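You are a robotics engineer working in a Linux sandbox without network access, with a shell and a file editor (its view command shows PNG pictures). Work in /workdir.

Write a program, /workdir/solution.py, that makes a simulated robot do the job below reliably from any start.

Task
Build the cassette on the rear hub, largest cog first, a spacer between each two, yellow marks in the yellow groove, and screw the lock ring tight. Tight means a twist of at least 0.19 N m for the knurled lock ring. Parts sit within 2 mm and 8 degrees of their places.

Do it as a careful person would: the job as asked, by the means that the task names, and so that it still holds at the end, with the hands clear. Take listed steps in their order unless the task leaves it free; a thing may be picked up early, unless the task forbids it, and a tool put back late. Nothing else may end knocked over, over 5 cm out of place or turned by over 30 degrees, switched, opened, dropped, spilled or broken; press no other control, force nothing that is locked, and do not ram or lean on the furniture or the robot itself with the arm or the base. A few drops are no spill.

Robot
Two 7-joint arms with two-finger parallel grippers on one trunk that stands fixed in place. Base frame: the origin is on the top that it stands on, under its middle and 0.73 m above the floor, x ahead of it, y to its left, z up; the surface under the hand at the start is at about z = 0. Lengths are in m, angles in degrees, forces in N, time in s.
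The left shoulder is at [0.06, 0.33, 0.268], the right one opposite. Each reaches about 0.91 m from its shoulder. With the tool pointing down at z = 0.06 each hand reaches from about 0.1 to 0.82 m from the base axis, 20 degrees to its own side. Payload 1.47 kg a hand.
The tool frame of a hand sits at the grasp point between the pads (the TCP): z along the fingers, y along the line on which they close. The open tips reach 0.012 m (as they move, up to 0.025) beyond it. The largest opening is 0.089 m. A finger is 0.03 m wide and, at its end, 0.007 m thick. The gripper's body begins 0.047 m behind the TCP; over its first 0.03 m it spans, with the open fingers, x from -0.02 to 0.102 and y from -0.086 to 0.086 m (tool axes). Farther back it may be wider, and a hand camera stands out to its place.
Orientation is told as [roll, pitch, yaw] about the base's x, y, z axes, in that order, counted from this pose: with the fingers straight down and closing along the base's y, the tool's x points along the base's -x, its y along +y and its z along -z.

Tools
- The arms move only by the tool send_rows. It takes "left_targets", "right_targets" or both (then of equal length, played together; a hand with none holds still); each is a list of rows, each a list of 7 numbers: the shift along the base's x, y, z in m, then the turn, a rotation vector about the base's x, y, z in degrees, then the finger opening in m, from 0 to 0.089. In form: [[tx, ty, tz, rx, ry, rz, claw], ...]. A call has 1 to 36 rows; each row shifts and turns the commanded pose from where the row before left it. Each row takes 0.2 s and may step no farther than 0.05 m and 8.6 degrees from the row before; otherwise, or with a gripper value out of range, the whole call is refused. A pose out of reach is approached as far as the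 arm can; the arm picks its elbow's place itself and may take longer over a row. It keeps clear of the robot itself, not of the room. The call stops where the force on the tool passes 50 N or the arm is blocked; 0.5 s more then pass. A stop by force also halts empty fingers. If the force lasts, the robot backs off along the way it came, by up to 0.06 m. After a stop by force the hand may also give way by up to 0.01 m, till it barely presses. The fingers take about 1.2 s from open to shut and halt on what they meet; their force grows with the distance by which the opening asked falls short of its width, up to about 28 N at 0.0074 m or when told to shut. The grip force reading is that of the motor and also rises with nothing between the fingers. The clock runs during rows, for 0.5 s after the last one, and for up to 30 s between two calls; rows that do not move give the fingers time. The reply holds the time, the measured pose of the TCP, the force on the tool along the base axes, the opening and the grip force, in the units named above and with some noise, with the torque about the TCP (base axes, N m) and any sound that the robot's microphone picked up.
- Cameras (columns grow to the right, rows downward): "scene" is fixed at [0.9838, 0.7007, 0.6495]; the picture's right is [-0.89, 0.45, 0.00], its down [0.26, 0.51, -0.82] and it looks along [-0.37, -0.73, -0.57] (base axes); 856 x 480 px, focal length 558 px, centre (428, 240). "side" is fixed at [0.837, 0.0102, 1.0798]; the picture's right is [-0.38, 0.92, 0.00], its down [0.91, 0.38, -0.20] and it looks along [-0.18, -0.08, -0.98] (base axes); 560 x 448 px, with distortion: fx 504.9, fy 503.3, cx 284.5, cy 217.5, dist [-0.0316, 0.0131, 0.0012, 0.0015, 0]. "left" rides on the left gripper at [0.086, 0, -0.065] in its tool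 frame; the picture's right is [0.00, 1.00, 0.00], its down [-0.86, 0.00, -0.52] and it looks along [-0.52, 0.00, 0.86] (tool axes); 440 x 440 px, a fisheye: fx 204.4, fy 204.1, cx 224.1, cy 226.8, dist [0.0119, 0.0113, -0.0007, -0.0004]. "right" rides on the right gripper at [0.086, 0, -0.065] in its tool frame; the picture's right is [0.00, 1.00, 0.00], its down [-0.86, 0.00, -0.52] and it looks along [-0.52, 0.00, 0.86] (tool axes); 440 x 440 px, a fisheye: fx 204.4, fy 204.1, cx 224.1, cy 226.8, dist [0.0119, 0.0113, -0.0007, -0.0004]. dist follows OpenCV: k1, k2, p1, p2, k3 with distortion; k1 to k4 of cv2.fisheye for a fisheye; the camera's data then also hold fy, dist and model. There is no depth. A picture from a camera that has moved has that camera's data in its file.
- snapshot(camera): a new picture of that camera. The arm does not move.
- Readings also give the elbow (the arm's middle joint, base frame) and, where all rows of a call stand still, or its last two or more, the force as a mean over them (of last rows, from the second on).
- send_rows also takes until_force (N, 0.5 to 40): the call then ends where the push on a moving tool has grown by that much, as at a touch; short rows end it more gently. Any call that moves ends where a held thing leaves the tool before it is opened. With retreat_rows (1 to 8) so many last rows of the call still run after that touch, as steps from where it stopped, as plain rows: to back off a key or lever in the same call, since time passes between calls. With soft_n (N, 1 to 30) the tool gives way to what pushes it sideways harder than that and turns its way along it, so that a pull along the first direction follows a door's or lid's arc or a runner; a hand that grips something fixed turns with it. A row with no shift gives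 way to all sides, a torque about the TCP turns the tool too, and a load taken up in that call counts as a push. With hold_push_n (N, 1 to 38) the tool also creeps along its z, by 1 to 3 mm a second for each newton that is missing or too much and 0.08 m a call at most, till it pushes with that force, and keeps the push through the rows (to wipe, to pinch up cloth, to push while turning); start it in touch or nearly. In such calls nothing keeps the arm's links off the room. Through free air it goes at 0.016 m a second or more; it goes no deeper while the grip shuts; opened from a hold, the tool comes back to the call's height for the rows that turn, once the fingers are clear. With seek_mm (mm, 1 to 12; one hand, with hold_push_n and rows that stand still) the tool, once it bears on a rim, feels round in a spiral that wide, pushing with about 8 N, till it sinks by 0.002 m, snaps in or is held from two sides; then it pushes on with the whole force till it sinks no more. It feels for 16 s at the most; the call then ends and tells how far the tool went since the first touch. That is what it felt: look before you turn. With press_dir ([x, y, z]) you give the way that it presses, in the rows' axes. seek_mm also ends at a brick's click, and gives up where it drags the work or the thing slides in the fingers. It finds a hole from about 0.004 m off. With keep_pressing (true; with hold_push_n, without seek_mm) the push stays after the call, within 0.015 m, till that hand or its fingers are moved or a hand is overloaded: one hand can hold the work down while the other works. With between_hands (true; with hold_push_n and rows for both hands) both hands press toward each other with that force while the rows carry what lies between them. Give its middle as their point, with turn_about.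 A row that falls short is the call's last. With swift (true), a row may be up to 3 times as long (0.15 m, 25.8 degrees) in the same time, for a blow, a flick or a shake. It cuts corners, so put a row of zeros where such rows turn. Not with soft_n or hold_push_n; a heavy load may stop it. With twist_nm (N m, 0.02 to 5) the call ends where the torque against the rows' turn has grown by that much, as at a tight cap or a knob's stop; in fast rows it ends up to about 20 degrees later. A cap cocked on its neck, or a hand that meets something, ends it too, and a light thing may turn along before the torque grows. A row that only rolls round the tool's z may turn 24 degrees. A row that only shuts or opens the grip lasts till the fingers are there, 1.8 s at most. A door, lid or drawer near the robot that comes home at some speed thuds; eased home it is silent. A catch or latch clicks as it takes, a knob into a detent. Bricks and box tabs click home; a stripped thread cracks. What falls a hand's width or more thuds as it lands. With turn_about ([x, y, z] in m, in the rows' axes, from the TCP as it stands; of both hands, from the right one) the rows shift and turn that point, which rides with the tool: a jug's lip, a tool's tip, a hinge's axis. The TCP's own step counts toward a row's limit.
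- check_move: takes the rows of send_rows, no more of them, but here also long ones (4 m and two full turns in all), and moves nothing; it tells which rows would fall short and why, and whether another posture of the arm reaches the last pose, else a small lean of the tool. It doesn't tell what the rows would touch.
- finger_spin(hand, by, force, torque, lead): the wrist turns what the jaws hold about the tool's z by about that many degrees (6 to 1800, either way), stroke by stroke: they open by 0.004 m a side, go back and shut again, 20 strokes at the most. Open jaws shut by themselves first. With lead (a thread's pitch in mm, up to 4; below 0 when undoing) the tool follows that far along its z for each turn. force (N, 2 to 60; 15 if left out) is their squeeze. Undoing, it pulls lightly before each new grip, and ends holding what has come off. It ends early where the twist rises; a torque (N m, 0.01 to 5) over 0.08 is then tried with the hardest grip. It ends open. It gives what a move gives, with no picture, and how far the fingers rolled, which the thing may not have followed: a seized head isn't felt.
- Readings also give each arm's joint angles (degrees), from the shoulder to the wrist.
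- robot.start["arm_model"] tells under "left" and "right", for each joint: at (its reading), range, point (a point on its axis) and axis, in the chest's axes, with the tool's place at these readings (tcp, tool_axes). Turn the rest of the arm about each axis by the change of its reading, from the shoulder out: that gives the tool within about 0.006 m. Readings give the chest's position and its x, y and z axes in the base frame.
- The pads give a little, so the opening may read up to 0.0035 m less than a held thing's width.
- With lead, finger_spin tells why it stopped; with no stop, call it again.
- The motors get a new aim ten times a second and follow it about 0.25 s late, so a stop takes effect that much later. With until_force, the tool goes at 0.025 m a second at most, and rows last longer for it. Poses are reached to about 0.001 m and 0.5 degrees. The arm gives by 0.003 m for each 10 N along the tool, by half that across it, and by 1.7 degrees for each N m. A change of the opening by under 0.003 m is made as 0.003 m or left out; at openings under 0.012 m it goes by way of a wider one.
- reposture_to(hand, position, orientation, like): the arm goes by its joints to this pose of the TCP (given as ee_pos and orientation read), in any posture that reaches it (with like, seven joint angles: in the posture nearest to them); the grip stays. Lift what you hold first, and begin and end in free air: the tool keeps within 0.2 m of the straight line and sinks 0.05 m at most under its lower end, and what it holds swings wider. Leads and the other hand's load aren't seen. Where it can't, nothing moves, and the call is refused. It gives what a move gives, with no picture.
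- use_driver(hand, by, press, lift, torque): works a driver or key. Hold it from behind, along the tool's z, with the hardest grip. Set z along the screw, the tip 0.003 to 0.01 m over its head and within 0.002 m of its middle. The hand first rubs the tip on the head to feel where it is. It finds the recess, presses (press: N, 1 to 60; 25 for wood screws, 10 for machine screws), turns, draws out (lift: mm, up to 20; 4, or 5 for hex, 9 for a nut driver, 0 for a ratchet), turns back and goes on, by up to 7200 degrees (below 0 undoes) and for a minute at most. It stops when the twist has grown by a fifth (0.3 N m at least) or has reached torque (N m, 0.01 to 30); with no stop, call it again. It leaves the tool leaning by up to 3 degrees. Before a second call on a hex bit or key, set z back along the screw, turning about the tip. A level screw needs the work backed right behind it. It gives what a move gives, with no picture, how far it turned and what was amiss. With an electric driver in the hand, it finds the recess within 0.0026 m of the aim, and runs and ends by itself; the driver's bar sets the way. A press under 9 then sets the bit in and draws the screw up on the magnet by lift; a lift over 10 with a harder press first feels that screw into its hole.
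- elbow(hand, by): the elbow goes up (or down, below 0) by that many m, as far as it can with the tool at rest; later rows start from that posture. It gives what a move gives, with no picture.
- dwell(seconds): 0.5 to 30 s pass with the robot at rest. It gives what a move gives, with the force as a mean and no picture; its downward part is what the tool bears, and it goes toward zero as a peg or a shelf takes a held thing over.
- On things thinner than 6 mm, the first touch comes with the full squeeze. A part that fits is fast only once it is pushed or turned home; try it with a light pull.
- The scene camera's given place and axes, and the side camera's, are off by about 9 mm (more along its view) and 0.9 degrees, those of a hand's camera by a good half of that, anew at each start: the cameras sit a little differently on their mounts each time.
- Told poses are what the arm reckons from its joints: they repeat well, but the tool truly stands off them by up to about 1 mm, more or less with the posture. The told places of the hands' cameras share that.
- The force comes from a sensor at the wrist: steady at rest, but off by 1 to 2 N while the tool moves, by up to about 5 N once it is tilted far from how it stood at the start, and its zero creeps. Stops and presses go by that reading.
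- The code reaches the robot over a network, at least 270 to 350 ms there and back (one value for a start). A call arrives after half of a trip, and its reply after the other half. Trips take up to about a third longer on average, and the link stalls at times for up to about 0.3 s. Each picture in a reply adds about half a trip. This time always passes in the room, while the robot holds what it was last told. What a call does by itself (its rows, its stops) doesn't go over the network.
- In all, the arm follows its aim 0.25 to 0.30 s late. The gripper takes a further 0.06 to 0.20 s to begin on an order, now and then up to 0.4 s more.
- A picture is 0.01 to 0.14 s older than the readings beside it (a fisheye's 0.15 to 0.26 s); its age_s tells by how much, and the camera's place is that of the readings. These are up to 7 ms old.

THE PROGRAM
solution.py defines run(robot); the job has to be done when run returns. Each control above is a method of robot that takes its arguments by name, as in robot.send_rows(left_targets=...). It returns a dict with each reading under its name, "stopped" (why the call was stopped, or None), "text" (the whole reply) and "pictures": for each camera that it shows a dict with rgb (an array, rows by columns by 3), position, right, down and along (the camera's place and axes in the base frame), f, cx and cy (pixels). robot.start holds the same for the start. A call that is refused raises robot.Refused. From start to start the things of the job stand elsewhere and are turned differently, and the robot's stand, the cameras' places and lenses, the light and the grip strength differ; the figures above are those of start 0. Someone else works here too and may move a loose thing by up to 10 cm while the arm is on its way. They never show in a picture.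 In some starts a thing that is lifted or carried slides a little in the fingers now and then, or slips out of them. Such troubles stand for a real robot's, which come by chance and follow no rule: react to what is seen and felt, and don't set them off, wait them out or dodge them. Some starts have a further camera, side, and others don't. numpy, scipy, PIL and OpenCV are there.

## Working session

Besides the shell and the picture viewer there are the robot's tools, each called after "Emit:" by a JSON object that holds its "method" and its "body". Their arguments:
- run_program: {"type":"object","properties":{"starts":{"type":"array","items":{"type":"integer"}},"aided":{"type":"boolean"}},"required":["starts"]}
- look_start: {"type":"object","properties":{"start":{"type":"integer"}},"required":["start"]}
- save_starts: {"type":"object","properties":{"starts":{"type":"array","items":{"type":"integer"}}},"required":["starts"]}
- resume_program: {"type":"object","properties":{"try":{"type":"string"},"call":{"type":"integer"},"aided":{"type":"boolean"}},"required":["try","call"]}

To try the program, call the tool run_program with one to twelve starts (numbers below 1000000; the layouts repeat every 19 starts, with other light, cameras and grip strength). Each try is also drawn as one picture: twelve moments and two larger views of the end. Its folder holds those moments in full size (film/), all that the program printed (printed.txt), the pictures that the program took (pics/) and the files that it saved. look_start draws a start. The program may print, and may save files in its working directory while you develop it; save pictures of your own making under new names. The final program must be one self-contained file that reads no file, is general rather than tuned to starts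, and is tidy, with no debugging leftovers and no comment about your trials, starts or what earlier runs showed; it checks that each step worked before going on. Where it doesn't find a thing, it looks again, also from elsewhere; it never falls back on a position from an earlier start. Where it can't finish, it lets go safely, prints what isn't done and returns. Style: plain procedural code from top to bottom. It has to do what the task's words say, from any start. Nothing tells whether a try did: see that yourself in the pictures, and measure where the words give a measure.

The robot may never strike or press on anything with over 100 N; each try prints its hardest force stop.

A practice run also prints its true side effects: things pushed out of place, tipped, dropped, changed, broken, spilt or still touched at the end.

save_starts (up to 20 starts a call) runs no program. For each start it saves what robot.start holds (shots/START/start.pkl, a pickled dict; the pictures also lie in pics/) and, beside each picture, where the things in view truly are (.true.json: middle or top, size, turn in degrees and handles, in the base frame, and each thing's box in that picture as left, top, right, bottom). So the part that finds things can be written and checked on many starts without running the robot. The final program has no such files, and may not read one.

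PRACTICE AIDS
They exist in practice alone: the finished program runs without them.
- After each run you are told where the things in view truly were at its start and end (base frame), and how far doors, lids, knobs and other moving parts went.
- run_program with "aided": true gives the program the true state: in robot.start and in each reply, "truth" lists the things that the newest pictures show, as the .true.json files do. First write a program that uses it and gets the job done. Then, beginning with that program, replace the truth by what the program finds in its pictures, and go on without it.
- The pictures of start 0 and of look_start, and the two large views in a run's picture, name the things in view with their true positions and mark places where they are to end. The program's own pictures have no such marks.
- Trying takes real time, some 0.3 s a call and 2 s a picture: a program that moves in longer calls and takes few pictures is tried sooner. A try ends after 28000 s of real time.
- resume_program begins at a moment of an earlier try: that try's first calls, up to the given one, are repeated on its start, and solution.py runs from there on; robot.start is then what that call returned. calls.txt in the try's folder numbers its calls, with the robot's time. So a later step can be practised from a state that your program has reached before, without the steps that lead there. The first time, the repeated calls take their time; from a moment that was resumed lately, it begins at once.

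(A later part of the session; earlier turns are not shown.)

Emit:
{"method": "run_program", "body": {"starts": [0,1,2,3,4,5,6,7,8,9,10,11], "aided": true}}

```text
start 0: the program ran to its end; ended at 833 s after 415 calls; force stops 0; side effects: cs hub is still touched; picture: runs/013_start0/film.png
truly, at the start (base frame, m): rear hub middle [0.543, 0.049, 0.068], turned 93.0 degrees; twenty eight tooth cog middle [0.437, -0.306, 0.067], turned -88.0 degrees; twenty four tooth cog middle [0.489, -0.305, 0.059], turned -88.0 degrees; twenty one tooth cog middle [0.645, -0.3, 0.053], turned -88.0 degrees; eighteen tooth cog middle [0.541, -0.303, 0.047], turned -88.0 degrees; sixteen tooth cog middle [0.593, -0.301, 0.043], turned -88.0 degrees; fourteen tooth cog middle [0.445, -0.176, 0.022], turned 127.0 degrees; thirteen tooth cog middle [0.629, -0.17, 0.022], turned 42.0 degrees; twelve tooth cog middle [0.537, -0.173, 0.022], turned 162.0 degrees; cassette spacer middle [0.638, 0.207, 0.023], turned 94.0 degrees; cassette spacer middle [0.633, 0.287, 0.023], turned 94.0 degrees; cassette spacer middle [0.627, 0.367, 0.023], turned 94.0 degrees; cassette spacer middle [0.559, 0.201, 0.023], turned 94.0 degrees; cassette spacer middle [0.553, 0.281, 0.023], turned 94.0 degrees; cassette spacer middle [0.547, 0.361, 0.023], turned 94.0 degrees; cassette spacer middle [0.479, 0.196, 0.023], turned 94.0 degrees
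truly, at the end (base frame, m): rear hub middle [0.543, 0.049, 0.068], turned 93.0 degrees; twenty eight tooth cog middle [0.543, 0.049, 0.093], turned 92.0 degrees; twenty four tooth cog middle [0.543, 0.049, 0.098], turned 94.0 degrees; twenty one tooth cog middle [0.543, 0.049, 0.103], turned 92.0 degrees; eighteen tooth cog middle [0.543, 0.049, 0.107], turned 92.0 degrees; sixteen tooth cog middle [0.543, 0.049, 0.112], turned 92.0 degrees; fourteen tooth cog middle [0.679, 0.007, 0.001], turned 94.0 degrees; thirteen tooth cog middle [0.647, -0.178, 0.019], turned 167.0 degrees; twelve tooth cog middle [0.503, -0.222, 0.01], turned 65.0 degrees; cassette spacer middle [0.543, 0.049, 0.114], turned -82.0 degrees; cassette spacer middle [0.543, 0.049, 0.1], turned -81.0 degrees; cassette spacer middle [0.543, 0.049, 0.105], turned -83.0 degrees; cassette spacer middle [0.543, 0.049, 0.095], turned -81.0 degrees; cassette spacer middle [0.543, 0.049, 0.117], turned -82.0 degrees; cassette spacer middle [0.547, 0.361, 0.023], turned 94.0 degrees; cassette spacer middle [0.543, 0.049, 0.109], turned -82.0 degrees
, hub, COGS[teeth], grasp, axes, 0.002, seat, np.arange(-15, 15.1, 1.5))
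    ~~~~~~~~^^^^^^^^^^^^^^^^^^^^^^^^^^^^^^^^^^^^^^^^^^^^^^^^^^^^^^^^^^^^^^^^^^^^^^^^^^^^^^^^
  File "solution.py", line 595, in lower_on
    slide_on(hand, hub, grasp, axes, thickness, seat - 0.001, lambda grasp: see_in_hand(hand, look(hand), shape, grasp, angles))
    ~~~~~~~~^^^^^^^^^^^^^^^^^^^^^^^^^^^^^^^^^^^^^^^^^^^^^^^^^^^^^^^^^^^^^^^^^^^^^^^^^^^^^^^^^^^^^^^^^^^^^^^^^^^^^^^^^^^^^^^^^^^^
  File "solution.py", line 534, in slide_on
    raise RuntimeError("the part does not go on")
RuntimeError: the part does not go on

start 1: the program ran to its end; ended at 95 s after 46 calls; force stops 0; side effects: cs cog28 is still touched; picture: runs/013_start1/film.png
truly, at the start (base frame, m): rear hub middle [0.583, 0.136, 0.068], turned 84.0 degrees; twenty eight tooth cog middle [0.472, -0.218, 0.067], turned -74.0 degrees; twenty four tooth cog middle [0.522, -0.204, 0.059], turned -74.0 degrees; twenty one tooth cog middle [0.672, -0.161, 0.053], turned -74.0 degrees; eighteen tooth cog middle [0.572, -0.189, 0.047], turned -74.0 degrees; sixteen tooth cog middle [0.622, -0.175, 0.043], turned -74.0 degrees; fourteen tooth cog middle [0.448, -0.09, 0.022], turned 141.0 degrees; thirteen tooth cog middle [0.624, -0.039, 0.022], turned 56.0 degrees; twelve tooth cog middle [0.536, -0.065, 0.022], turned 176.0 degrees; cassette spacer middle [0.668, 0.283, 0.023], turned 86.0 degrees; cassette spacer middle [0.674, 0.363, 0.023], turned 86.0 degrees; cassette spacer middle [0.68, 0.443, 0.023], turned 86.0 degrees; cassette spacer middle [0.589, 0.289, 0.023], turned 86.0 degrees; cassette spacer middle [0.594, 0.369, 0.023], turned 86.0 degrees; cassette spacer middle [0.6, 0.448, 0.023], turned 86.0 degrees; cassette spacer middle [0.509, 0.294, 0.023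], turned 86.0 degrees
truly, at the end (base frame, m): rear hub middle [0.583, 0.136, 0.068], turned 84.0 degrees; twenty eight tooth cog middle [0.571, 0.099, 0.222], turned -165.0 degrees; twenty four tooth cog middle [0.522, -0.204, 0.06], turned -74.0 degrees; twenty one tooth cog middle [0.672, -0.161, 0.053], turned -74.0 degrees; eighteen tooth cog middle [0.572, -0.189, 0.047], turned -74.0 degrees; sixteen tooth cog middle [0.622, -0.175, 0.043], turned -74.0 degrees; fourteen tooth cog middle [0.448, -0.09, 0.022], turned 141.0 degrees; thirteen tooth cog middle [0.624, -0.039, 0.022], turned 56.0 degrees; twelve tooth cog middle [0.536, -0.065, 0.022], turned 176.0 degrees; cassette spacer middle [0.668, 0.283, 0.023], turned 86.0 degrees; cassette spacer middle [0.674, 0.363, 0.023], turned 86.0 degrees; cassette spacer middle [0.68, 0.443, 0.023], turned 86.0 degrees; cassette spacer middle [0.589, 0.289, 0.023], turned 86.0 degrees; cassette spacer middle [0.594, 0.369, 0.023], turned 86.0 degrees; cassette spacer middle [0.6, 0.448, 0.023], turned 86.0 degrees; cassette spacer middle [0.509, 0.294, 0.023], turned 86.0 degrees
 743, in run
    (globals().get('experiment') or _run)(_Spy(robot))
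    ~~~~~~~~~~~~~~~~~~~~~~~~~~~~~~~~~~~~~^^^^^^^^^^^^^
  File "solution.py", line 709, in run
    fit_upright_cog(teeth, seat)
    ~~~~~~~~~~~~~~~^^^^^^^^^^^^^
  File "solution.py", line 462, in fit_upright_cog
    go("right", meeting["right"] + shown @ grasp[1].T @ grasp[0], shown)
    ~~^^^^^^^^^^^^^^^^^^^^^^^^^^^^^^^^^^^^^^^^^^^^^^^^^^^^^^^^^^^^^^^^^^
  File "solution.py", line 320, in go
    raise RuntimeError(f"the {hand} arm does not reach {position.round(2)}")
RuntimeError: the right arm does not reach [0.58 0.14 0.28]

start 2: the program ran to its end; ended at 941 s after 423 calls; force stops 0; side effects: none; picture: runs/013_start2/film.png
truly, at the start (base frame, m): rear hub middle [0.573, -0.041, 0.068], turned 93.0 degrees; twenty eight tooth cog middle [0.472, -0.31, 0.067], turned -91.0 degrees; twenty four tooth cog middle [0.524, -0.311, 0.059], turned -91.0 degrees; twenty one tooth cog middle [0.68, -0.315, 0.053], turned -91.0 degrees; eighteen tooth cog middle [0.576, -0.312, 0.047], turned -91.0 degrees; sixteen tooth cog middle [0.628, -0.314, 0.043], turned -91.0 degrees; fourteen tooth cog middle [0.487, -0.181, 0.022], turned 124.0 degrees; thirteen tooth cog middle [0.671, -0.184, 0.022], turned 39.0 degrees; twelve tooth cog middle [0.579, -0.182, 0.022], turned 159.0 degrees; cassette spacer middle [0.643, 0.126, 0.023], turned 84.0 degrees; cassette spacer middle [0.651, 0.205, 0.023], turned 84.0 degrees; cassette spacer middle [0.659, 0.285, 0.023], turned 84.0 degrees; cassette spacer middle [0.564, 0.134, 0.023], turned 84.0 degrees; cassette spacer middle [0.572, 0.213, 0.023], turned 84.0 degrees; cassette spacer middle [0.58, 0.293, 0.023], turned 84.0 degrees; cassette spacer middle [0.484, 0.142, 0.023], turned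 84.0 degrees
truly, at the end (base frame, m): rear hub middle [0.573, -0.041, 0.068], turned 93.0 degrees; twenty eight tooth cog middle [0.573, -0.041, 0.093], turned 94.0 degrees; twenty four tooth cog middle [0.573, -0.041, 0.098], turned 93.0 degrees; twenty one tooth cog middle [0.573, -0.041, 0.103], turned 93.0 degrees; eighteen tooth cog middle [0.573, -0.041, 0.107], turned 93.0 degrees; sixteen tooth cog middle [0.573, -0.041, 0.112], turned 92.0 degrees; fourteen tooth cog middle [0.573, -0.041, 0.116], turned 92.0 degrees; thirteen tooth cog middle [0.573, -0.041, 0.121], turned 93.0 degrees; twelve tooth cog middle [0.573, -0.041, 0.126], turned 93.0 degrees; cassette spacer middle [0.573, -0.041, 0.1], turned -90.0 degrees; cassette spacer middle [0.573, -0.041, 0.119], turned -90.0 degrees; cassette spacer middle [0.573, -0.041, 0.109], turned -90.0 degrees; cassette spacer middle [0.573, -0.041, 0.124], turned -90.0 degrees; cassette spacer middle [0.573, -0.041, 0.105], turned -89.0 degrees; cassette spacer middle [0.573, -0.041, 0.095], turned -90.0 degrees; cassette spacer middle [0.573, -0.041, 0.114], turned -89.0 degrees

start 3: the program ran to its end; ended at 516 s after 255 calls; force stops 0; side effects: cs cog18 is still touched; picture: runs/013_start3/film.png
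truly, at the start (base frame, m): rear hub middle [0.569, 0.019, 0.068], turned 97.0 degrees; twenty eight tooth cog middle [0.474, -0.279, 0.067], turned -90.0 degrees; twenty four tooth cog middle [0.526, -0.279, 0.059], turned -90.0 degrees; twenty one tooth cog middle [0.682, -0.28, 0.053], turned -90.0 degrees; eighteen tooth cog middle [0.578, -0.28, 0.047], turned -90.0 degrees; sixteen tooth cog middle [0.63, -0.28, 0.043], turned -90.0 degrees; fourteen tooth cog middle [0.487, -0.149, 0.022], turned 125.0 degrees; thirteen tooth cog middle [0.671, -0.15, 0.022], turned 40.0 degrees; twelve tooth cog middle [0.579, -0.15, 0.022], turned 160.0 degrees; cassette spacer middle [0.659, 0.163, 0.023], turned 84.0 degrees; cassette spacer middle [0.667, 0.242, 0.023], turned 84.0 degrees; cassette spacer middle [0.674, 0.322, 0.023], turned 84.0 degrees; cassette spacer middle [0.579, 0.17, 0.023], turned 84.0 degrees; cassette spacer middle [0.587, 0.25, 0.023], turned 84.0 degrees; cassette spacer middle [0.595, 0.33, 0.023], turned 84.0 degrees; cassette spacer middle [0.499, 0.178, 0.023], turned 84.0 degrees
truly, at the end (base frame, m): rear hub middle [0.569, 0.019, 0.068], turned 97.0 degrees; twenty eight tooth cog middle [0.569, 0.019, 0.093], turned 97.0 degrees; twenty four tooth cog middle [0.569, 0.019, 0.098], turned 99.0 degrees; twenty one tooth cog middle [0.569, 0.02, 0.103], turned 97.0 degrees; eighteen tooth cog middle [0.568, 0.02, 0.135], turned 97.0 degrees; sixteen tooth cog middle [0.629, -0.28, 0.043], turned -90.0 degrees; fourteen tooth cog middle [0.486, -0.149, 0.022], turned 125.0 degrees; thirteen tooth cog middle [0.67, -0.15, 0.022], turned 40.0 degrees; twelve tooth cog middle [0.578, -0.15, 0.022], turned 160.0 degrees; cassette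 spacer middle [0.67, 0.169, 0.019], turned 91.0 degrees; cassette spacer middle [0.569, 0.019, 0.1], turned -92.0 degrees; cassette spacer middle [0.569, 0.019, 0.095], turned -91.0 degrees; cassette spacer middle [0.59, 0.177, 0.019], turned 88.0 degrees; cassette spacer middle [0.568, 0.024, 0.123], turned -95.0 degrees; cassette spacer middle [0.606, 0.336, 0.019], turned 85.0 degrees; cassette spacer middle [0.51, 0.186, 0.019], turned 86.0 degrees
~~~~~~~^^^^^^^^^^^^^
  File "solution.py", line 493, in fit_upright_cog
    insert_upright(teeth, seat, grasp)
    ~~~~~~~~~~~~~~^^^^^^^^^^^^^^^^^^^^
  File "solution.py", line 543, in insert_upright
    slide_on("left", hub, grasp, axes, 0.002, seat + (0.009 if seat > SHOULDER else 0), lambda grasp: see_cog_over_hub(teeth, grasp))
    ~~~~~~~~^^^^^^^^^^^^^^^^^^^^^^^^^^^^^^^^^^^^^^^^^^^^^^^^^^^^^^^^^^^^^^^^^^^^^^^^^^^^^^^^^^^^^^^^^^^^^^^^^^^^^^^^^^^^^^^^^^^^^^^^^
  File "solution.py", line 534, in slide_on
    raise RuntimeError("the part does not go on")
RuntimeError: the part does not go on

start 4: the program ran to its end; ended at 92 s after 46 calls; force stops 0; side effects: cs cog28 is still touched; picture: runs/013_start4/film.png
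truly, at the start (base frame, m): rear hub middle [0.608, 0.071, 0.068], turned 102.0 degrees; twenty eight tooth cog middle [0.498, -0.251, 0.067], turned -86.0 degrees; twenty four tooth cog middle [0.55, -0.247, 0.059], turned -86.0 degrees; twenty one tooth cog middle [0.705, -0.236, 0.053], turned -86.0 degrees; eighteen tooth cog middle [0.601, -0.244, 0.047], turned -86.0 degrees; sixteen tooth cog middle [0.653, -0.24, 0.043], turned -86.0 degrees; fourteen tooth cog middle [0.5, -0.121, 0.022], turned 129.0 degrees; thirteen tooth cog middle [0.683, -0.107, 0.022], turned 44.0 degrees; twelve tooth cog middle [0.591, -0.114, 0.022], turned 164.0 degrees; cassette spacer middle [0.702, 0.234, 0.023], turned 95.0 degrees; cassette spacer middle [0.694, 0.314, 0.023], turned 95.0 degrees; cassette spacer middle [0.687, 0.393, 0.023], turned 95.0 degrees; cassette spacer middle [0.622, 0.226, 0.023], turned 95.0 degrees; cassette spacer middle [0.615, 0.306, 0.023], turned 95.0 degrees; cassette spacer middle [0.607, 0.386, 0.023], turned 95.0 degrees; cassette spacer middle [0.543, 0.219, 0.023], turned 95.0 degrees
truly, at the end (base frame, m): rear hub middle [0.608, 0.071, 0.068], turned 102.0 degrees; twenty eight tooth cog middle [0.605, 0.057, 0.22], turned -172.0 degrees; twenty four tooth cog middle [0.55, -0.247, 0.059], turned -86.0 degrees; twenty one tooth cog middle [0.705, -0.236, 0.053], turned -86.0 degrees; eighteen tooth cog middle [0.601, -0.244, 0.047], turned -86.0 degrees; sixteen tooth cog middle [0.653, -0.24, 0.043], turned -86.0 degrees; fourteen tooth cog middle [0.5, -0.121, 0.022], turned 129.0 degrees; thirteen tooth cog middle [0.683, -0.107, 0.022], turned 44.0 degrees; twelve tooth cog middle [0.592, -0.114, 0.022], turned 164.0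 degrees; cassette spacer middle [0.702, 0.234, 0.023], turned 95.0 degrees; cassette spacer middle [0.694, 0.314, 0.023], turned 95.0 degrees; cassette spacer middle [0.687, 0.393, 0.023], turned 95.0 degrees; cassette spacer middle [0.622, 0.226, 0.023], turned 95.0 degrees; cassette spacer middle [0.615, 0.306, 0.023], turned 95.0 degrees; cassette spacer middle [0.607, 0.386, 0.023], turned 95.0 degrees; cassette spacer middle [0.543, 0.219, 0.023], turned 95.0 degrees
 743, in run
    (globals().get('experiment') or _run)(_Spy(robot))
    ~~~~~~~~~~~~~~~~~~~~~~~~~~~~~~~~~~~~~^^^^^^^^^^^^^
  File "solution.py", line 709, in run
    fit_upright_cog(teeth, seat)
    ~~~~~~~~~~~~~~~^^^^^^^^^^^^^
  File "solution.py", line 462, in fit_upright_cog
    go("right", meeting["right"] + shown @ grasp[1].T @ grasp[0], shown)
    ~~^^^^^^^^^^^^^^^^^^^^^^^^^^^^^^^^^^^^^^^^^^^^^^^^^^^^^^^^^^^^^^^^^^
  File "solution.py", line 320, in go
    raise RuntimeError(f"the {hand} arm does not reach {position.round(2)}")
RuntimeError: the right arm does not reach [0.61 0.07 0.28]

start 5: the program ran to its end; ended at 90 s after 45 calls; force stops 0; side effects: none; picture: runs/013_start5/film.png
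truly, at the start (base frame, m): rear hub middle [0.575, 0.08, 0.068], turned 90.0 degrees; twenty eight tooth cog middle [0.474, -0.275, 0.067], turned -82.0 degrees; twenty four tooth cog middle [0.526, -0.268, 0.059], turned -82.0 degrees; twenty one tooth cog middle [0.68, -0.245, 0.053], turned -82.0 degrees; eighteen tooth cog middle [0.577, -0.26, 0.047], turned -82.0 degrees; sixteen tooth cog middle [0.629, -0.253, 0.043], turned -82.0 degrees; fourteen tooth cog middle [0.468, -0.145, 0.022], turned 133.0 degrees; thirteen tooth cog middle [0.65, -0.118, 0.022], turned 48.0 degrees; twelve tooth cog middle [0.559, -0.131, 0.022], turned 168.0 degrees; cassette spacer middle [0.608, 0.224, 0.023], turned 72.0 degrees; cassette spacer middle [0.633, 0.3, 0.023], turned 72.0 degrees; cassette spacer middle [0.658, 0.376, 0.023], turned 72.0 degrees; cassette spacer middle [0.532, 0.25, 0.023], turned 72.0 degrees; cassette spacer middle [0.557, 0.326, 0.023], turned 72.0 degrees; cassette spacer middle [0.583, 0.401, 0.023], turned 72.0 degrees; cassette spacer middle [0.456, 0.275, 0.023], turned 72.0 degrees
truly, at the end (base frame, m): rear hub middle [0.575, 0.08, 0.068], turned 90.0 degrees; twenty eight tooth cog middle [0.409, -0.278, 0.007], turned -83.0 degrees; twenty four tooth cog middle [0.526, -0.268, 0.06], turned -82.0 degrees; twenty one tooth cog middle [0.68, -0.245, 0.053], turned -82.0 degrees; eighteen tooth cog middle [0.577, -0.26, 0.047], turned -82.0 degrees; sixteen tooth cog middle [0.629, -0.253, 0.043], turned -82.0 degrees; fourteen tooth cog middle [0.468, -0.145, 0.022], turned 133.0 degrees; thirteen tooth cog middle [0.65, -0.118, 0.022], turned 48.0 degrees; twelve tooth cog middle [0.559, -0.131, 0.022], turned 168.0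 degrees; cassette spacer middle [0.608, 0.224, 0.023], turned 72.0 degrees; cassette spacer middle [0.633, 0.3, 0.023], turned 72.0 degrees; cassette spacer middle [0.658, 0.376, 0.023], turned 72.0 degrees; cassette spacer middle [0.532, 0.25, 0.023], turned 72.0 degrees; cassette spacer middle [0.557, 0.326, 0.023], turned 72.0 degrees; cassette spacer middle [0.583, 0.401, 0.023], turned 72.0 degrees; cassette spacer middle [0.456, 0.275, 0.023], turned 72.0 degrees
(globals().get('experiment') or _run)(_Spy(robot))
    ~~~~~~~~~~~~~~~~~~~~~~~~~~~~~~~~~~~~~^^^^^^^^^^^^^
  File "solution.py", line 709, in run
    fit_upright_cog(teeth, seat)
    ~~~~~~~~~~~~~~~^^^^^^^^^^^^^
  File "solution.py", line 459, in fit_upright_cog
    go("right", at_height(position, 0.29), tool)
    ~~^^^^^^^^^^^^^^^^^^^^^^^^^^^^^^^^^^^^^^^^^^
  File "solution.py", line 315, in go
    raise RuntimeError(f"the {hand} arm stopped: {stopped}")
RuntimeError: the right arm stopped: stopped in row 3 (right hand): the held thing left the tool; the commanded pose is now the measured one

start 6: the program ran to its end; ended at 737 s after 351 calls; force stops 0; side effects: none; picture: runs/013_start6/film.png
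truly, at the start (base frame, m): rear hub middle [0.516, 0.079, 0.068], turned 77.0 degrees; twenty eight tooth cog middle [0.43, -0.242, 0.067], turned -93.0 degrees; twenty four tooth cog middle [0.482, -0.245, 0.059], turned -93.0 degrees; twenty one tooth cog middle [0.638, -0.252, 0.053], turned -93.0 degrees; eighteen tooth cog middle [0.534, -0.247, 0.047], turned -93.0 degrees; sixteen tooth cog middle [0.586, -0.249, 0.043], turned -93.0 degrees; fourteen tooth cog middle [0.448, -0.113, 0.022], turned 122.0 degrees; thirteen tooth cog middle [0.632, -0.121, 0.022], turned 37.0 degrees; twelve tooth cog middle [0.54, -0.117, 0.022], turned 157.0 degrees; cassette spacer middle [0.614, 0.226, 0.023], turned 87.0 degrees; cassette spacer middle [0.619, 0.306, 0.023], turned 87.0 degrees; cassette spacer middle [0.624, 0.386, 0.023], turned 87.0 degrees; cassette spacer middle [0.534, 0.231, 0.023], turned 87.0 degrees; cassette spacer middle [0.539, 0.311, 0.023], turned 87.0 degrees; cassette spacer middle [0.544, 0.39, 0.023], turned 87.0 degrees; cassette spacer middle [0.454, 0.236, 0.023], turned 87.0 degrees
truly, at the end (base frame, m): rear hub middle [0.516, 0.079, 0.068], turned 77.0 degrees; twenty eight tooth cog middle [0.515, 0.079, 0.093], turned 78.0 degrees; twenty four tooth cog middle [0.515, 0.079, 0.098], turned 78.0 degrees; twenty one tooth cog middle [0.515, 0.079, 0.103], turned 77.0 degrees; eighteen tooth cog middle [0.515, 0.079, 0.107], turned 77.0 degrees; sixteen tooth cog middle [0.516, 0.079, 0.112], turned 76.0 degrees; fourteen tooth cog middle [0.516, 0.079, 0.117], turned 77.0 degrees; thirteen tooth cog middle [0.641, -0.116, 0.022], turned 40.0 degrees; twelve tooth cog middle [0.548, -0.112, 0.022], turned 157.0 degrees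; cassette spacer middle [0.515, 0.079, 0.109], turned -87.0 degrees; cassette spacer middle [0.516, 0.079, 0.095], turned -87.0 degrees; cassette spacer middle [0.515, 0.079, 0.1], turned -87.0 degrees; cassette spacer middle [0.515, 0.079, 0.114], turned -86.0 degrees; cassette spacer middle [0.516, 0.079, 0.105], turned -88.0 degrees; cassette spacer middle [0.516, 0.079, 0.119], turned -87.0 degrees; cassette spacer middle [0.454, 0.236, 0.023], turned 87.0 degrees
tion.py", line 712, in run
    fit_flat_cog(teeth, seat)
    ~~~~~~~~~~~~^^^^^^^^^^^^^
  File "solution.py", line 636, in fit_flat_cog
    grasp = pick_flat("right", origin, axes, side, 2 * tip_radius(teeth), 0.0195)
  File "solution.py", line 572, in pick_flat
    go(hand, position + 0.015 * UP, tool, 0.005)
    ~~^^^^^^^^^^^^^^^^^^^^^^^^^^^^^^^^^^^^^^^^^^
  File "solution.py", line 315, in go
    raise RuntimeError(f"the {hand} arm stopped: {stopped}")
RuntimeError: the right arm stopped: stopped in row 3 (right hand): the held thing left the tool; the commanded pose is now the measured one

start 7: the program ran to its end; ended at 161 s after 79 calls; force stops 0; side effects: none; picture: runs/013_start7/film.png
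truly, at the start (base frame, m): rear hub middle [0.424, -0.015, 0.068], turned 82.0 degrees; twenty eight tooth cog middle [0.385, -0.3, 0.067], turned -93.0 degrees; twenty four tooth cog middle [0.437, -0.303, 0.059], turned -93.0 degrees; twenty one tooth cog middle [0.592, -0.31, 0.053], turned -93.0 degrees; eighteen tooth cog middle [0.488, -0.305, 0.047], turned -93.0 degrees; sixteen tooth cog middle [0.54, -0.308, 0.043], turned -93.0 degrees; fourteen tooth cog middle [0.403, -0.171, 0.022], turned 122.0 degrees; thirteen tooth cog middle [0.587, -0.18, 0.022], turned 37.0 degrees; twelve tooth cog middle [0.495, -0.175, 0.022], turned 157.0 degrees; cassette spacer middle [0.551, 0.122, 0.023], turned 87.0 degrees; cassette spacer middle [0.556, 0.202, 0.023], turned 87.0 degrees; cassette spacer middle [0.561, 0.282, 0.023], turned 87.0 degrees; cassette spacer middle [0.472, 0.127, 0.023], turned 87.0 degrees; cassette spacer middle [0.476, 0.207, 0.023], turned 87.0 degrees; cassette spacer middle [0.481, 0.287, 0.023], turned 87.0 degrees; cassette spacer middle [0.392, 0.132, 0.023], turned 87.0 degrees
truly, at the end (base frame, m): rear hub middle [0.424, -0.015, 0.068], turned 82.0 degrees; twenty eight tooth cog middle [0.424, -0.015, 0.093], turned 83.0 degrees; twenty four tooth cog middle [0.437, -0.303, 0.059], turned -93.0 degrees; twenty one tooth cog middle [0.592, -0.31, 0.053], turned -93.0 degrees; eighteen tooth cog middle [0.489, -0.305, 0.047], turned -93.0 degrees; sixteen tooth cog middle [0.54, -0.308, 0.043], turned -93.0 degrees; fourteen tooth cog middle [0.403, -0.171, 0.022], turned 122.0 degrees; thirteen tooth cog middle [0.587, -0.18, 0.022], turned 37.0 degrees; twelve tooth cog middle [0.495, -0.175, 0.022], turned 157.0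 degrees; cassette spacer middle [0.551, 0.122, 0.023], turned 87.0 degrees; cassette spacer middle [0.43, 0.089, 0.009], turned 68.0 degrees; cassette spacer middle [0.561, 0.282, 0.023], turned 87.0 degrees; cassette spacer middle [0.472, 0.127, 0.023], turned 87.0 degrees; cassette spacer middle [0.476, 0.207, 0.023], turned 87.0 degrees; cassette spacer middle [0.481, 0.287, 0.023], turned 87.0 degrees; cassette spacer middle [0.392, 0.132, 0.023], turned 87.0 degrees
, grasp = bring_over_hub("left", SPACER, grasp, -85, (0,))
                 ~~~~~~~~~~~~~~^^^^^^^^^^^^^^^^^^^^^^^^^^^^^^^^^^
  File "solution.py", line 588, in bring_over_hub
    go(hand, at_height(rig["hub"][hand] - CAMERA_OUT * heading(side), 0.18), downward(side))
    ~~^^^^^^^^^^^^^^^^^^^^^^^^^^^^^^^^^^^^^^^^^^^^^^^^^^^^^^^^^^^^^^^^^^^^^^^^^^^^^^^^^^^^^^
  File "solution.py", line 315, in go
    raise RuntimeError(f"the {hand} arm stopped: {stopped}")
RuntimeError: the left arm stopped: stopped in row 21 (left hand): the held thing left the tool; the commanded pose is now the measured one

start 8: the program ran to its end; ended at 683 s after 313 calls; force stops 0; side effects: cs cog14 is still touched; picture: runs/013_start8/film.png
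truly, at the start (base frame, m): rear hub middle [0.595, 0.067, 0.068], turned 91.0 degrees; twenty eight tooth cog middle [0.469, -0.252, 0.067], turned -91.0 degrees; twenty four tooth cog middle [0.521, -0.253, 0.059], turned -91.0 degrees; twenty one tooth cog middle [0.677, -0.255, 0.053], turned -91.0 degrees; eighteen tooth cog middle [0.573, -0.254, 0.047], turned -91.0 degrees; sixteen tooth cog middle [0.625, -0.255, 0.043], turned -91.0 degrees; fourteen tooth cog middle [0.483, -0.122, 0.022], turned 124.0 degrees; thirteen tooth cog middle [0.667, -0.125, 0.022], turned 39.0 degrees; twelve tooth cog middle [0.575, -0.124, 0.022], turned 159.0 degrees; cassette spacer middle [0.616, 0.217, 0.023], turned 71.0 degrees; cassette spacer middle [0.641, 0.293, 0.023], turned 71.0 degrees; cassette spacer middle [0.667, 0.368, 0.023], turned 71.0 degrees; cassette spacer middle [0.54, 0.242, 0.023], turned 71.0 degrees; cassette spacer middle [0.565, 0.318, 0.023], turned 71.0 degrees; cassette spacer middle [0.591, 0.394, 0.023], turned 71.0 degrees; cassette spacer middle [0.464, 0.268, 0.023], turned 71.0 degrees
truly, at the end (base frame, m): rear hub middle [0.595, 0.067, 0.068], turned 91.0 degrees; twenty eight tooth cog middle [0.595, 0.067, 0.093], turned 92.0 degrees; twenty four tooth cog middle [0.595, 0.067, 0.098], turned 91.0 degrees; twenty one tooth cog middle [0.595, 0.067, 0.103], turned 92.0 degrees; eighteen tooth cog middle [0.595, 0.067, 0.107], turned 92.0 degrees; sixteen tooth cog middle [0.595, 0.067, 0.112], turned 92.0 degrees; fourteen tooth cog middle [0.64, 0.072, 0.161], turned 44.0 degrees; thirteen tooth cog middle [0.667, -0.125, 0.022], turned 39.0 degrees; twelve tooth cog middle [0.575, -0.124, 0.022], turned 159.0 degrees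; cassette spacer middle [0.595, 0.066, 0.114], turned -103.0 degrees; cassette spacer middle [0.595, 0.067, 0.095], turned -104.0 degrees; cassette spacer middle [0.595, 0.066, 0.1], turned -105.0 degrees; cassette spacer middle [0.54, 0.242, 0.023], turned 71.0 degrees; cassette spacer middle [0.595, 0.067, 0.109], turned -103.0 degrees; cassette spacer middle [0.595, 0.066, 0.105], turned -105.0 degrees; cassette spacer middle [0.464, 0.268, 0.023], turned 71.0 degrees
], grasp, azimuth(axes @ grasp[1][:, 0]), np.arange(-15, 15.1, 1.5))
                 ~~~~~~~~~~~~~~^^^^^^^^^^^^^^^^^^^^^^^^^^^^^^^^^^^^^^^^^^^^^^^^^^^^^^^^^^^^^^^^^^^^^^^^^^^^^^^^^^^^^^^^
  File "solution.py", line 588, in bring_over_hub
    go(hand, at_height(rig["hub"][hand] - CAMERA_OUT * heading(side), 0.18), downward(side))
    ~~^^^^^^^^^^^^^^^^^^^^^^^^^^^^^^^^^^^^^^^^^^^^^^^^^^^^^^^^^^^^^^^^^^^^^^^^^^^^^^^^^^^^^^
  File "solution.py", line 320, in go
    raise RuntimeError(f"the {hand} arm does not reach {position.round(2)}")
RuntimeError: the right arm does not reach [0.67 0.11 0.18]

start 9: the program ran to its end; ended at 332 s after 153 calls; force stops 0; side effects: cs cog21 is still touched; picture: runs/013_start9/film.png
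truly, at the start (base frame, m): rear hub middle [0.598, 0.083, 0.068], turned 64.0 degrees; twenty eight tooth cog middle [0.489, -0.219, 0.067], turned -94.0 degrees; twenty four tooth cog middle [0.541, -0.223, 0.059], turned -94.0 degrees; twenty one tooth cog middle [0.697, -0.234, 0.053], turned -94.0 degrees; eighteen tooth cog middle [0.593, -0.226, 0.047], turned -94.0 degrees; sixteen tooth cog middle [0.645, -0.23, 0.043], turned -94.0 degrees; fourteen tooth cog middle [0.51, -0.09, 0.022], turned 121.0 degrees; thirteen tooth cog middle [0.694, -0.103, 0.022], turned 36.0 degrees; twelve tooth cog middle [0.602, -0.097, 0.022], turned 156.0 degrees; cassette spacer middle [0.68, 0.22, 0.023], turned 90.0 degrees; cassette spacer middle [0.68, 0.3, 0.023], turned 90.0 degrees; cassette spacer middle [0.68, 0.38, 0.023], turned 90.0 degrees; cassette spacer middle [0.6, 0.22, 0.023], turned 90.0 degrees; cassette spacer middle [0.6, 0.3, 0.023], turned 90.0 degrees; cassette spacer middle [0.6, 0.38, 0.023], turned 90.0 degrees; cassette spacer middle [0.52, 0.22, 0.023], turned 90.0 degrees
truly, at the end (base frame, m): rear hub middle [0.598, 0.083, 0.068], turned 64.0 degrees; twenty eight tooth cog middle [0.598, 0.083, 0.093], turned 65.0 degrees; twenty four tooth cog middle [0.598, 0.083, 0.098], turned 65.0 degrees; twenty one tooth cog middle [0.6, 0.073, 0.22], turned -178.0 degrees; eighteen tooth cog middle [0.593, -0.226, 0.047], turned -94.0 degrees; sixteen tooth cog middle [0.645, -0.23, 0.043], turned -94.0 degrees; fourteen tooth cog middle [0.51, -0.09, 0.022], turned 121.0 degrees; thirteen tooth cog middle [0.694, -0.103, 0.022], turned 36.0 degrees; twelve tooth cog middle [0.602, -0.097, 0.022], turned 156.0 degrees; cassette spacer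 middle [0.68, 0.22, 0.023], turned 90.0 degrees; cassette spacer middle [0.598, 0.083, 0.1], turned -85.0 degrees; cassette spacer middle [0.68, 0.38, 0.023], turned 90.0 degrees; cassette spacer middle [0.6, 0.22, 0.023], turned 90.0 degrees; cassette spacer middle [0.598, 0.083, 0.095], turned -85.0 degrees; cassette spacer middle [0.6, 0.38, 0.023], turned 90.0 degrees; cassette spacer middle [0.52, 0.22, 0.023], turned 90.0 degrees
 743, in run
    (globals().get('experiment') or _run)(_Spy(robot))
    ~~~~~~~~~~~~~~~~~~~~~~~~~~~~~~~~~~~~~^^^^^^^^^^^^^
  File "solution.py", line 709, in run
    fit_upright_cog(teeth, seat)
    ~~~~~~~~~~~~~~~^^^^^^^^^^^^^
  File "solution.py", line 462, in fit_upright_cog
    go("right", meeting["right"] + shown @ grasp[1].T @ grasp[0], shown)
    ~~^^^^^^^^^^^^^^^^^^^^^^^^^^^^^^^^^^^^^^^^^^^^^^^^^^^^^^^^^^^^^^^^^^
  File "solution.py", line 320, in go
    raise RuntimeError(f"the {hand} arm does not reach {position.round(2)}")
RuntimeError: the right arm does not reach [0.6  0.08 0.27]

start 10: the program ran to its end; ended at 279 s after 144 calls; force stops 0; side effects: cs cog24 is still touched; picture: runs/013_start10/film.png
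truly, at the start (base frame, m): rear hub middle [0.549, 0.095, 0.068], turned -86.0 degrees; twenty eight tooth cog middle [0.497, -0.209, 0.067], turned -90.0 degrees; twenty four tooth cog middle [0.549, -0.209, 0.059], turned -90.0 degrees; twenty one tooth cog middle [0.705, -0.21, 0.053], turned -90.0 degrees; eighteen tooth cog middle [0.601, -0.209, 0.047], turned -90.0 degrees; sixteen tooth cog middle [0.653, -0.21, 0.043], turned -90.0 degrees; fourteen tooth cog middle [0.51, -0.079, 0.022], turned 125.0 degrees; thirteen tooth cog middle [0.694, -0.08, 0.022], turned 40.0 degrees; twelve tooth cog middle [0.602, -0.079, 0.022], turned 160.0 degrees; cassette spacer middle [0.685, 0.256, 0.023], turned 96.0 degrees; cassette spacer middle [0.677, 0.335, 0.023], turned 96.0 degrees; cassette spacer middle [0.669, 0.415, 0.023], turned 96.0 degrees; cassette spacer middle [0.605, 0.248, 0.023], turned 96.0 degrees; cassette spacer middle [0.597, 0.328, 0.023], turned 96.0 degrees; cassette spacer middle [0.59, 0.407, 0.023], turned 96.0 degrees; cassette spacer middle [0.525, 0.24, 0.023], turned 96.0 degrees
truly, at the end (base frame, m): rear hub middle [0.549, 0.095, 0.068], turned -86.0 degrees; twenty eight tooth cog middle [0.549, 0.095, 0.093], turned -87.0 degrees; twenty four tooth cog middle [0.549, 0.096, 0.135], turned -87.0 degrees; twenty one tooth cog middle [0.705, -0.21, 0.053], turned -90.0 degrees; eighteen tooth cog middle [0.601, -0.209, 0.047], turned -90.0 degrees; sixteen tooth cog middle [0.653, -0.21, 0.043], turned -90.0 degrees; fourteen tooth cog middle [0.51, -0.079, 0.022], turned 125.0 degrees; thirteen tooth cog middle [0.694, -0.08, 0.022], turned 40.0 degrees; twelve tooth cog middle [0.602, -0.079, 0.022], turned 160.0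 degrees; cassette spacer middle [0.681, 0.255, 0.023], turned 95.0 degrees; cassette spacer middle [0.675, 0.335, 0.023], turned 95.0 degrees; cassette spacer middle [0.668, 0.415, 0.023], turned 95.0 degrees; cassette spacer middle [0.55, 0.091, 0.121], turned -83.0 degrees; cassette spacer middle [0.595, 0.328, 0.023], turned 95.0 degrees; cassette spacer middle [0.588, 0.408, 0.023], turned 95.0 degrees; cassette spacer middle [0.521, 0.242, 0.023], turned 94.0 degrees
~~~~~~~^^^^^^^^^^^^^
  File "solution.py", line 493, in fit_upright_cog
    insert_upright(teeth, seat, grasp)
    ~~~~~~~~~~~~~~^^^^^^^^^^^^^^^^^^^^
  File "solution.py", line 543, in insert_upright
    slide_on("left", hub, grasp, axes, 0.002, seat + (0.009 if seat > SHOULDER else 0), lambda grasp: see_cog_over_hub(teeth, grasp))
    ~~~~~~~~^^^^^^^^^^^^^^^^^^^^^^^^^^^^^^^^^^^^^^^^^^^^^^^^^^^^^^^^^^^^^^^^^^^^^^^^^^^^^^^^^^^^^^^^^^^^^^^^^^^^^^^^^^^^^^^^^^^^^^^^^
  File "solution.py", line 534, in slide_on
    raise RuntimeError("the part does not go on")
RuntimeError: the part does not go on

start 11: the program ran to its end; ended at 929 s after 421 calls; force stops 0; side effects: none; picture: runs/013_start11/film.png
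truly, at the start (base frame, m): rear hub middle [0.564, -0.012, 0.068], turned 101.0 degrees; twenty eight tooth cog middle [0.477, -0.294, 0.067], turned -90.0 degrees; twenty four tooth cog middle [0.529, -0.294, 0.059], turned -90.0 degrees; twenty one tooth cog middle [0.685, -0.295, 0.053], turned -90.0 degrees; eighteen tooth cog middle [0.581, -0.294, 0.047], turned -90.0 degrees; sixteen tooth cog middle [0.633, -0.294, 0.043], turned -90.0 degrees; fourteen tooth cog middle [0.489, -0.164, 0.022], turned 125.0 degrees; thirteen tooth cog middle [0.673, -0.165, 0.022], turned 40.0 degrees; twelve tooth cog middle [0.581, -0.164, 0.022], turned 160.0 degrees; cassette spacer middle [0.646, 0.134, 0.023], turned 83.0 degrees; cassette spacer middle [0.655, 0.214, 0.023], turned 83.0 degrees; cassette spacer middle [0.665, 0.293, 0.023], turned 83.0 degrees; cassette spacer middle [0.567, 0.144, 0.023], turned 83.0 degrees; cassette spacer middle [0.576, 0.223, 0.023], turned 83.0 degrees; cassette spacer middle [0.585, 0.303, 0.023], turned 83.0 degrees; cassette spacer middle [0.487, 0.153, 0.023], turned 83.0 degrees
truly, at the end (base frame, m): rear hub middle [0.564, -0.012, 0.068], turned 101.0 degrees; twenty eight tooth cog middle [0.564, -0.012, 0.093], turned 102.0 degrees; twenty four tooth cog middle [0.564, -0.012, 0.098], turned 102.0 degrees; twenty one tooth cog middle [0.564, -0.012, 0.103], turned 101.0 degrees; eighteen tooth cog middle [0.564, -0.012, 0.107], turned 102.0 degrees; sixteen tooth cog middle [0.564, -0.012, 0.112], turned 101.0 degrees; fourteen tooth cog middle [0.564, -0.012, 0.116], turned 100.0 degrees; thirteen tooth cog middle [0.564, -0.012, 0.121], turned 101.0 degrees; twelve tooth cog middle [0.564, -0.012, 0.126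], turned 101.0 degrees; cassette spacer middle [0.565, -0.012, 0.119], turned -91.0 degrees; cassette spacer middle [0.564, -0.013, 0.095], turned -91.0 degrees; cassette spacer middle [0.564, -0.012, 0.109], turned -91.0 degrees; cassette spacer middle [0.564, -0.012, 0.105], turned -91.0 degrees; cassette spacer middle [0.564, -0.013, 0.1], turned -90.0 degrees; cassette spacer middle [0.564, -0.013, 0.114], turned -91.0 degrees; cassette spacer middle [0.564, -0.012, 0.124], turned -91.0 degrees
```

```bash
cd /workdir; sed -n '9,200p' runs/013_start2/log.txt | grep -v -E '^ |hub (left|right)|rack again|plan|go miss' | cut -c1-150 | sed 's/  */ /g' | tail -75
```

```text
[319s c155 p30] shown 0.539 0.727 [-0.56 0.2 -0.17] [-0.02 0.01 -0.22]
[328s c159 p30] taken 0.0019 [ 4.6 0.2 -0.1] [-2.6 -0.2 -0.2]
[342s c166 p31] over 0.657 0.588 [ 0.06 -0.49 -0.36] [ 0.17 -0.08 0.26]
[347s c168 p31] entered 0 [ -0.28 -0.05 120.74 -0.12] [ 2.3 0.4 -0.4] False
[349s c169 p31] down 111.00 [ 0.62 -0.05 113.43 -0.12] [2.4 1.2 0.7] False
[353s c171 p31] out [2.3 0.5 0. ] None
[355s c173 p32] seated 21 0.725 [0.24 0.23 0.31] [ 0.26 -0.66 -0.82]
[375s c181 p33] spacer 0.835 0.95 [571.7 213.22 22.47]
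[380s c184 p33] picked 0.0414 [-0.4 0.3 0.1]
[389s c188 p34] in hand 0.754 0.913 [-0.63 0.73 0.2 ] [-0. -0.21 -0. ]
[395s c191 p34] entered 0 [ -0.48 0.02 121.47 -177.74] [-0.4 0.5 0. ] False
[397s c192 p34] down 103.00 [ 0.03 0.08 106.17 -177.24] [0.2 0.3 2.8] False
[400s c195 p35] spacer seated 0.528 [ 0.29 -0.13 -1.51] [-0.02 -0.23 0. ]
[423s c205 p36] picked 0.0015 [ 1.4 -0.2 0.3]
[430s c209 p37] shown 0.426 0.646 [-0.6 0.3 -0.07] [ 0.01 -0.03 -0.3 ]
[441s c213 p37] taken 0.0019 [ 4.3 1.1 -0.4] [-2.7 -0.8 0.1]
[455s c220 p38] over 0.62 0.571 [ 0.41 -0.51 0.52] [0.02 0.02 0.09]
[460s c222 p38] entered 0 [ -0.07 0.18 121.28 -0.03] [ 2.9 0.8 -0.8] False
[461s c223 p38] down 116.00 [ -0.29 -0.01 117.85 0.07] [2.8 0.8 0.9] False
[465s c225 p38] out [ 2.5 0.6 -0.3] None
[466s c227 p39] seated 18 0.644 [0.07 0.03 0.79] [ 0.37 -0.14 0.7 ]
[487s c235 p40] spacer 0.848 0.923 [659.13 284.51 22.6 ]
[493s c238 p40] picked 0.0414 [-0.2 0.3 0.4]
[501s c242 p41] in hand 0.727 0.925 [0.05 0.55 0.13] [-0.2 -0.09 0. ]
[507s c245 p41] entered 0 [ 0.17 -0.06 121.18 -177.04] [-0.1 0.1 0.7] False
[509s c246 p41] down 108.00 [ 0.34 -0.45 112.27 -177.34] [-1.4 1.6 4. ] False
[512s c249 p42] spacer seated 0.554 [ 0.55 -0.07 -0.85] [0.54 0. 0. ]
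[536s c259 p43] picked 0.0015 [-3.1 -0.5 1. ]
[542s c263 p44] shown 0.492 0.726 [ 1.64 -0.25 -0.03] [ 0.01 -0.01 -0.05]
[552s c267 p44] taken 0.0015 [4.8 0.3 0.5] [-3.2 0.1 0.5]
[567s c274 p45] over 0.608 0.577 [0.47 0.18 0.32] [ 0. -0.01 -0.01]
[571s c276 p45] entered 0 [ -0.5 0.1 122.58 -0.05] [2.5 1.5 1.4] False
[575s c278 p45] out [2.1 1.1 0.1] None
[577s c280 p46] seated 16 0.655 [0.11 0.28 0.14] [ 0.17 -0.14 -0.14]
[596s c288 p47] spacer 0.849 0.914 [483.94 141.15 22.51]
[602s c291 p47] picked 0.0414 [0.2 0.8 1.3]
[610s c295 p48] in hand 0.728 0.888 [0.27 1.08 0.44] [-0.05 0.07 0. ]
[617s c298 p48] entered 0 [ 0.1 -0.17 121.47 -177.04] [ 2.2 -0.4 1.5] False
[618s c299 p48] down 113.00 [ 0.04 -0.22 115.66 -177.53] [ 2.6 -2.2 2.2] False
[622s c302 p49] spacer seated 0.565 [ 0.31 -0.12 -0.98] [ 0.73 -0.32 -0. ]
[632s c307 p50] flat 14 0.704 0.673 [ 488.85 -180.45 22.05] 33.68
[637s c310 p50] picked 0.0603 [-0.9 -0.2 0.8]
[642s c314 p51] in hand 0.658 0.861 [ 1.19 -0.69 -0.12] [-0.29 -0.22 -0.03]
[649s c317 p51] entered 0 [ 0.46 -0.13 121.18 -0. ] [-3.6 -1.1 1.6] False
[650s c318 p51] down 116.00 [ 0.37 0.06 116.96 -0. ] [-0.8 -0.1 0.8] False
[660s c322 p52] seated 14 0.774 [0.37 0.02 0.75] [-0.06 -0.01 -0.47]
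[669s c327 p53] spacer 0.854 0.947 [651.04 205.08 22.47]
[675s c330 p53] picked 0.0414 [-0.4 1.3 1.1]
[684s c334 p54] in hand 0.74 0.899 [-0.45 0.45 0.04] [-0.07 -0.36 0. ]
[691s c337 p54] entered 0 [ -0.49 -0. 121.92 -177.74] [0.3 1.2 0.7] False
[692s c338 p54] down 118.00 [ -0.49 0.1 119.92 -177.74] [0. 1.2 0.5] False
[694s c341 p55] spacer seated 0.689 [ 0.52 -0.1 -1.77] [ 0.31 -0.21 0. ]
[704s c346 p56] flat 13 0.585 0.521 [ 671.82 -184.64 22.06] -50.93
[710s c349 p56] picked 0.0559 [-0.9 -0.1 0.7]
[716s c353 p57] in hand 0.609 0.561 [ 0.02 0.42 -0.23] [ 1.45 -0.94 0.17]
[722s c356 p57] entered 0 [ 0.71 -0.12 122.29 -0.11] [-2.2 0.6 0.3] False
[728s c360 p58] seated 13 0.748 [ 0.13 -0.23 -0.06] [ 0.22 -0.03 -0.08]
[738s c365 p59] spacer 0.857 0.919 [563.57 133.01 22.47]
[743s c368 p59] picked 0.0414 [0.1 1.3 0.9]
[751s c372 p60] in hand 0.722 0.957 [0.33 1.3 0.3 ] [-0.01 -0.17 -0. ]
[757s c375 p60] entered 0 [ 0.18 -0.59 125.28 -177.43] [0.4 1.7 1.5] False
[760s c378 p61] spacer seated 0.613 [ 0.16 -0.15 -2.23] [0.15 0.08 0. ]
[771s c384 p62] flat 12 0.675 0.585 [ 580.27 -182.51 22.03] 68.77
[777s c387 p62] picked 0.0525 [-0.5 -0.1 0.5]
[783s c391 p63] in hand 0.622 0.842 [ 0.5 -0.1 -0.02] [ 0.07 0.1 -0.08]
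[790s c394 p63] entered 0 [ -0.17 -0.4 128.05 0.34] [-1. -0.2 0.4] False
[791s c395 p63] down 126.00 [ 0.32 0.02 126.65 -0.06] [-1.2 0.7 -0.2] False
[801s c399 p64] seated 12 0.707 [ 0.18 -0.16 0.02] [ 0.64 -0.3 0.05]
[812s c405 p65] ring 0.929 0.812 [496.2 258.91 10.03] [ 1.7 -3.09 0.03]
[817s c408 p65] picked 0.0396 [-0.7 1.2 3.6]
[823s c412 p66] in hand 0.458 0.456 [-2.51 0.38 -0.61] [ 0.48 -1.29 -0. ]
[830s c415 p66] ring set [ -0.38 -0.81 137.55 -91.94] [-0.2 1.8 0.7] True
[897s c417 p67] spin [ 2.18 -1.22 134.55 47.76] 1120.00 None
[934s c418 p67] spin [ -1.54 2.82 133.66 -146.44] 187.00 the twist at the wrist rose to the torque asked for
[941s c423 p69] real 1648.35
```

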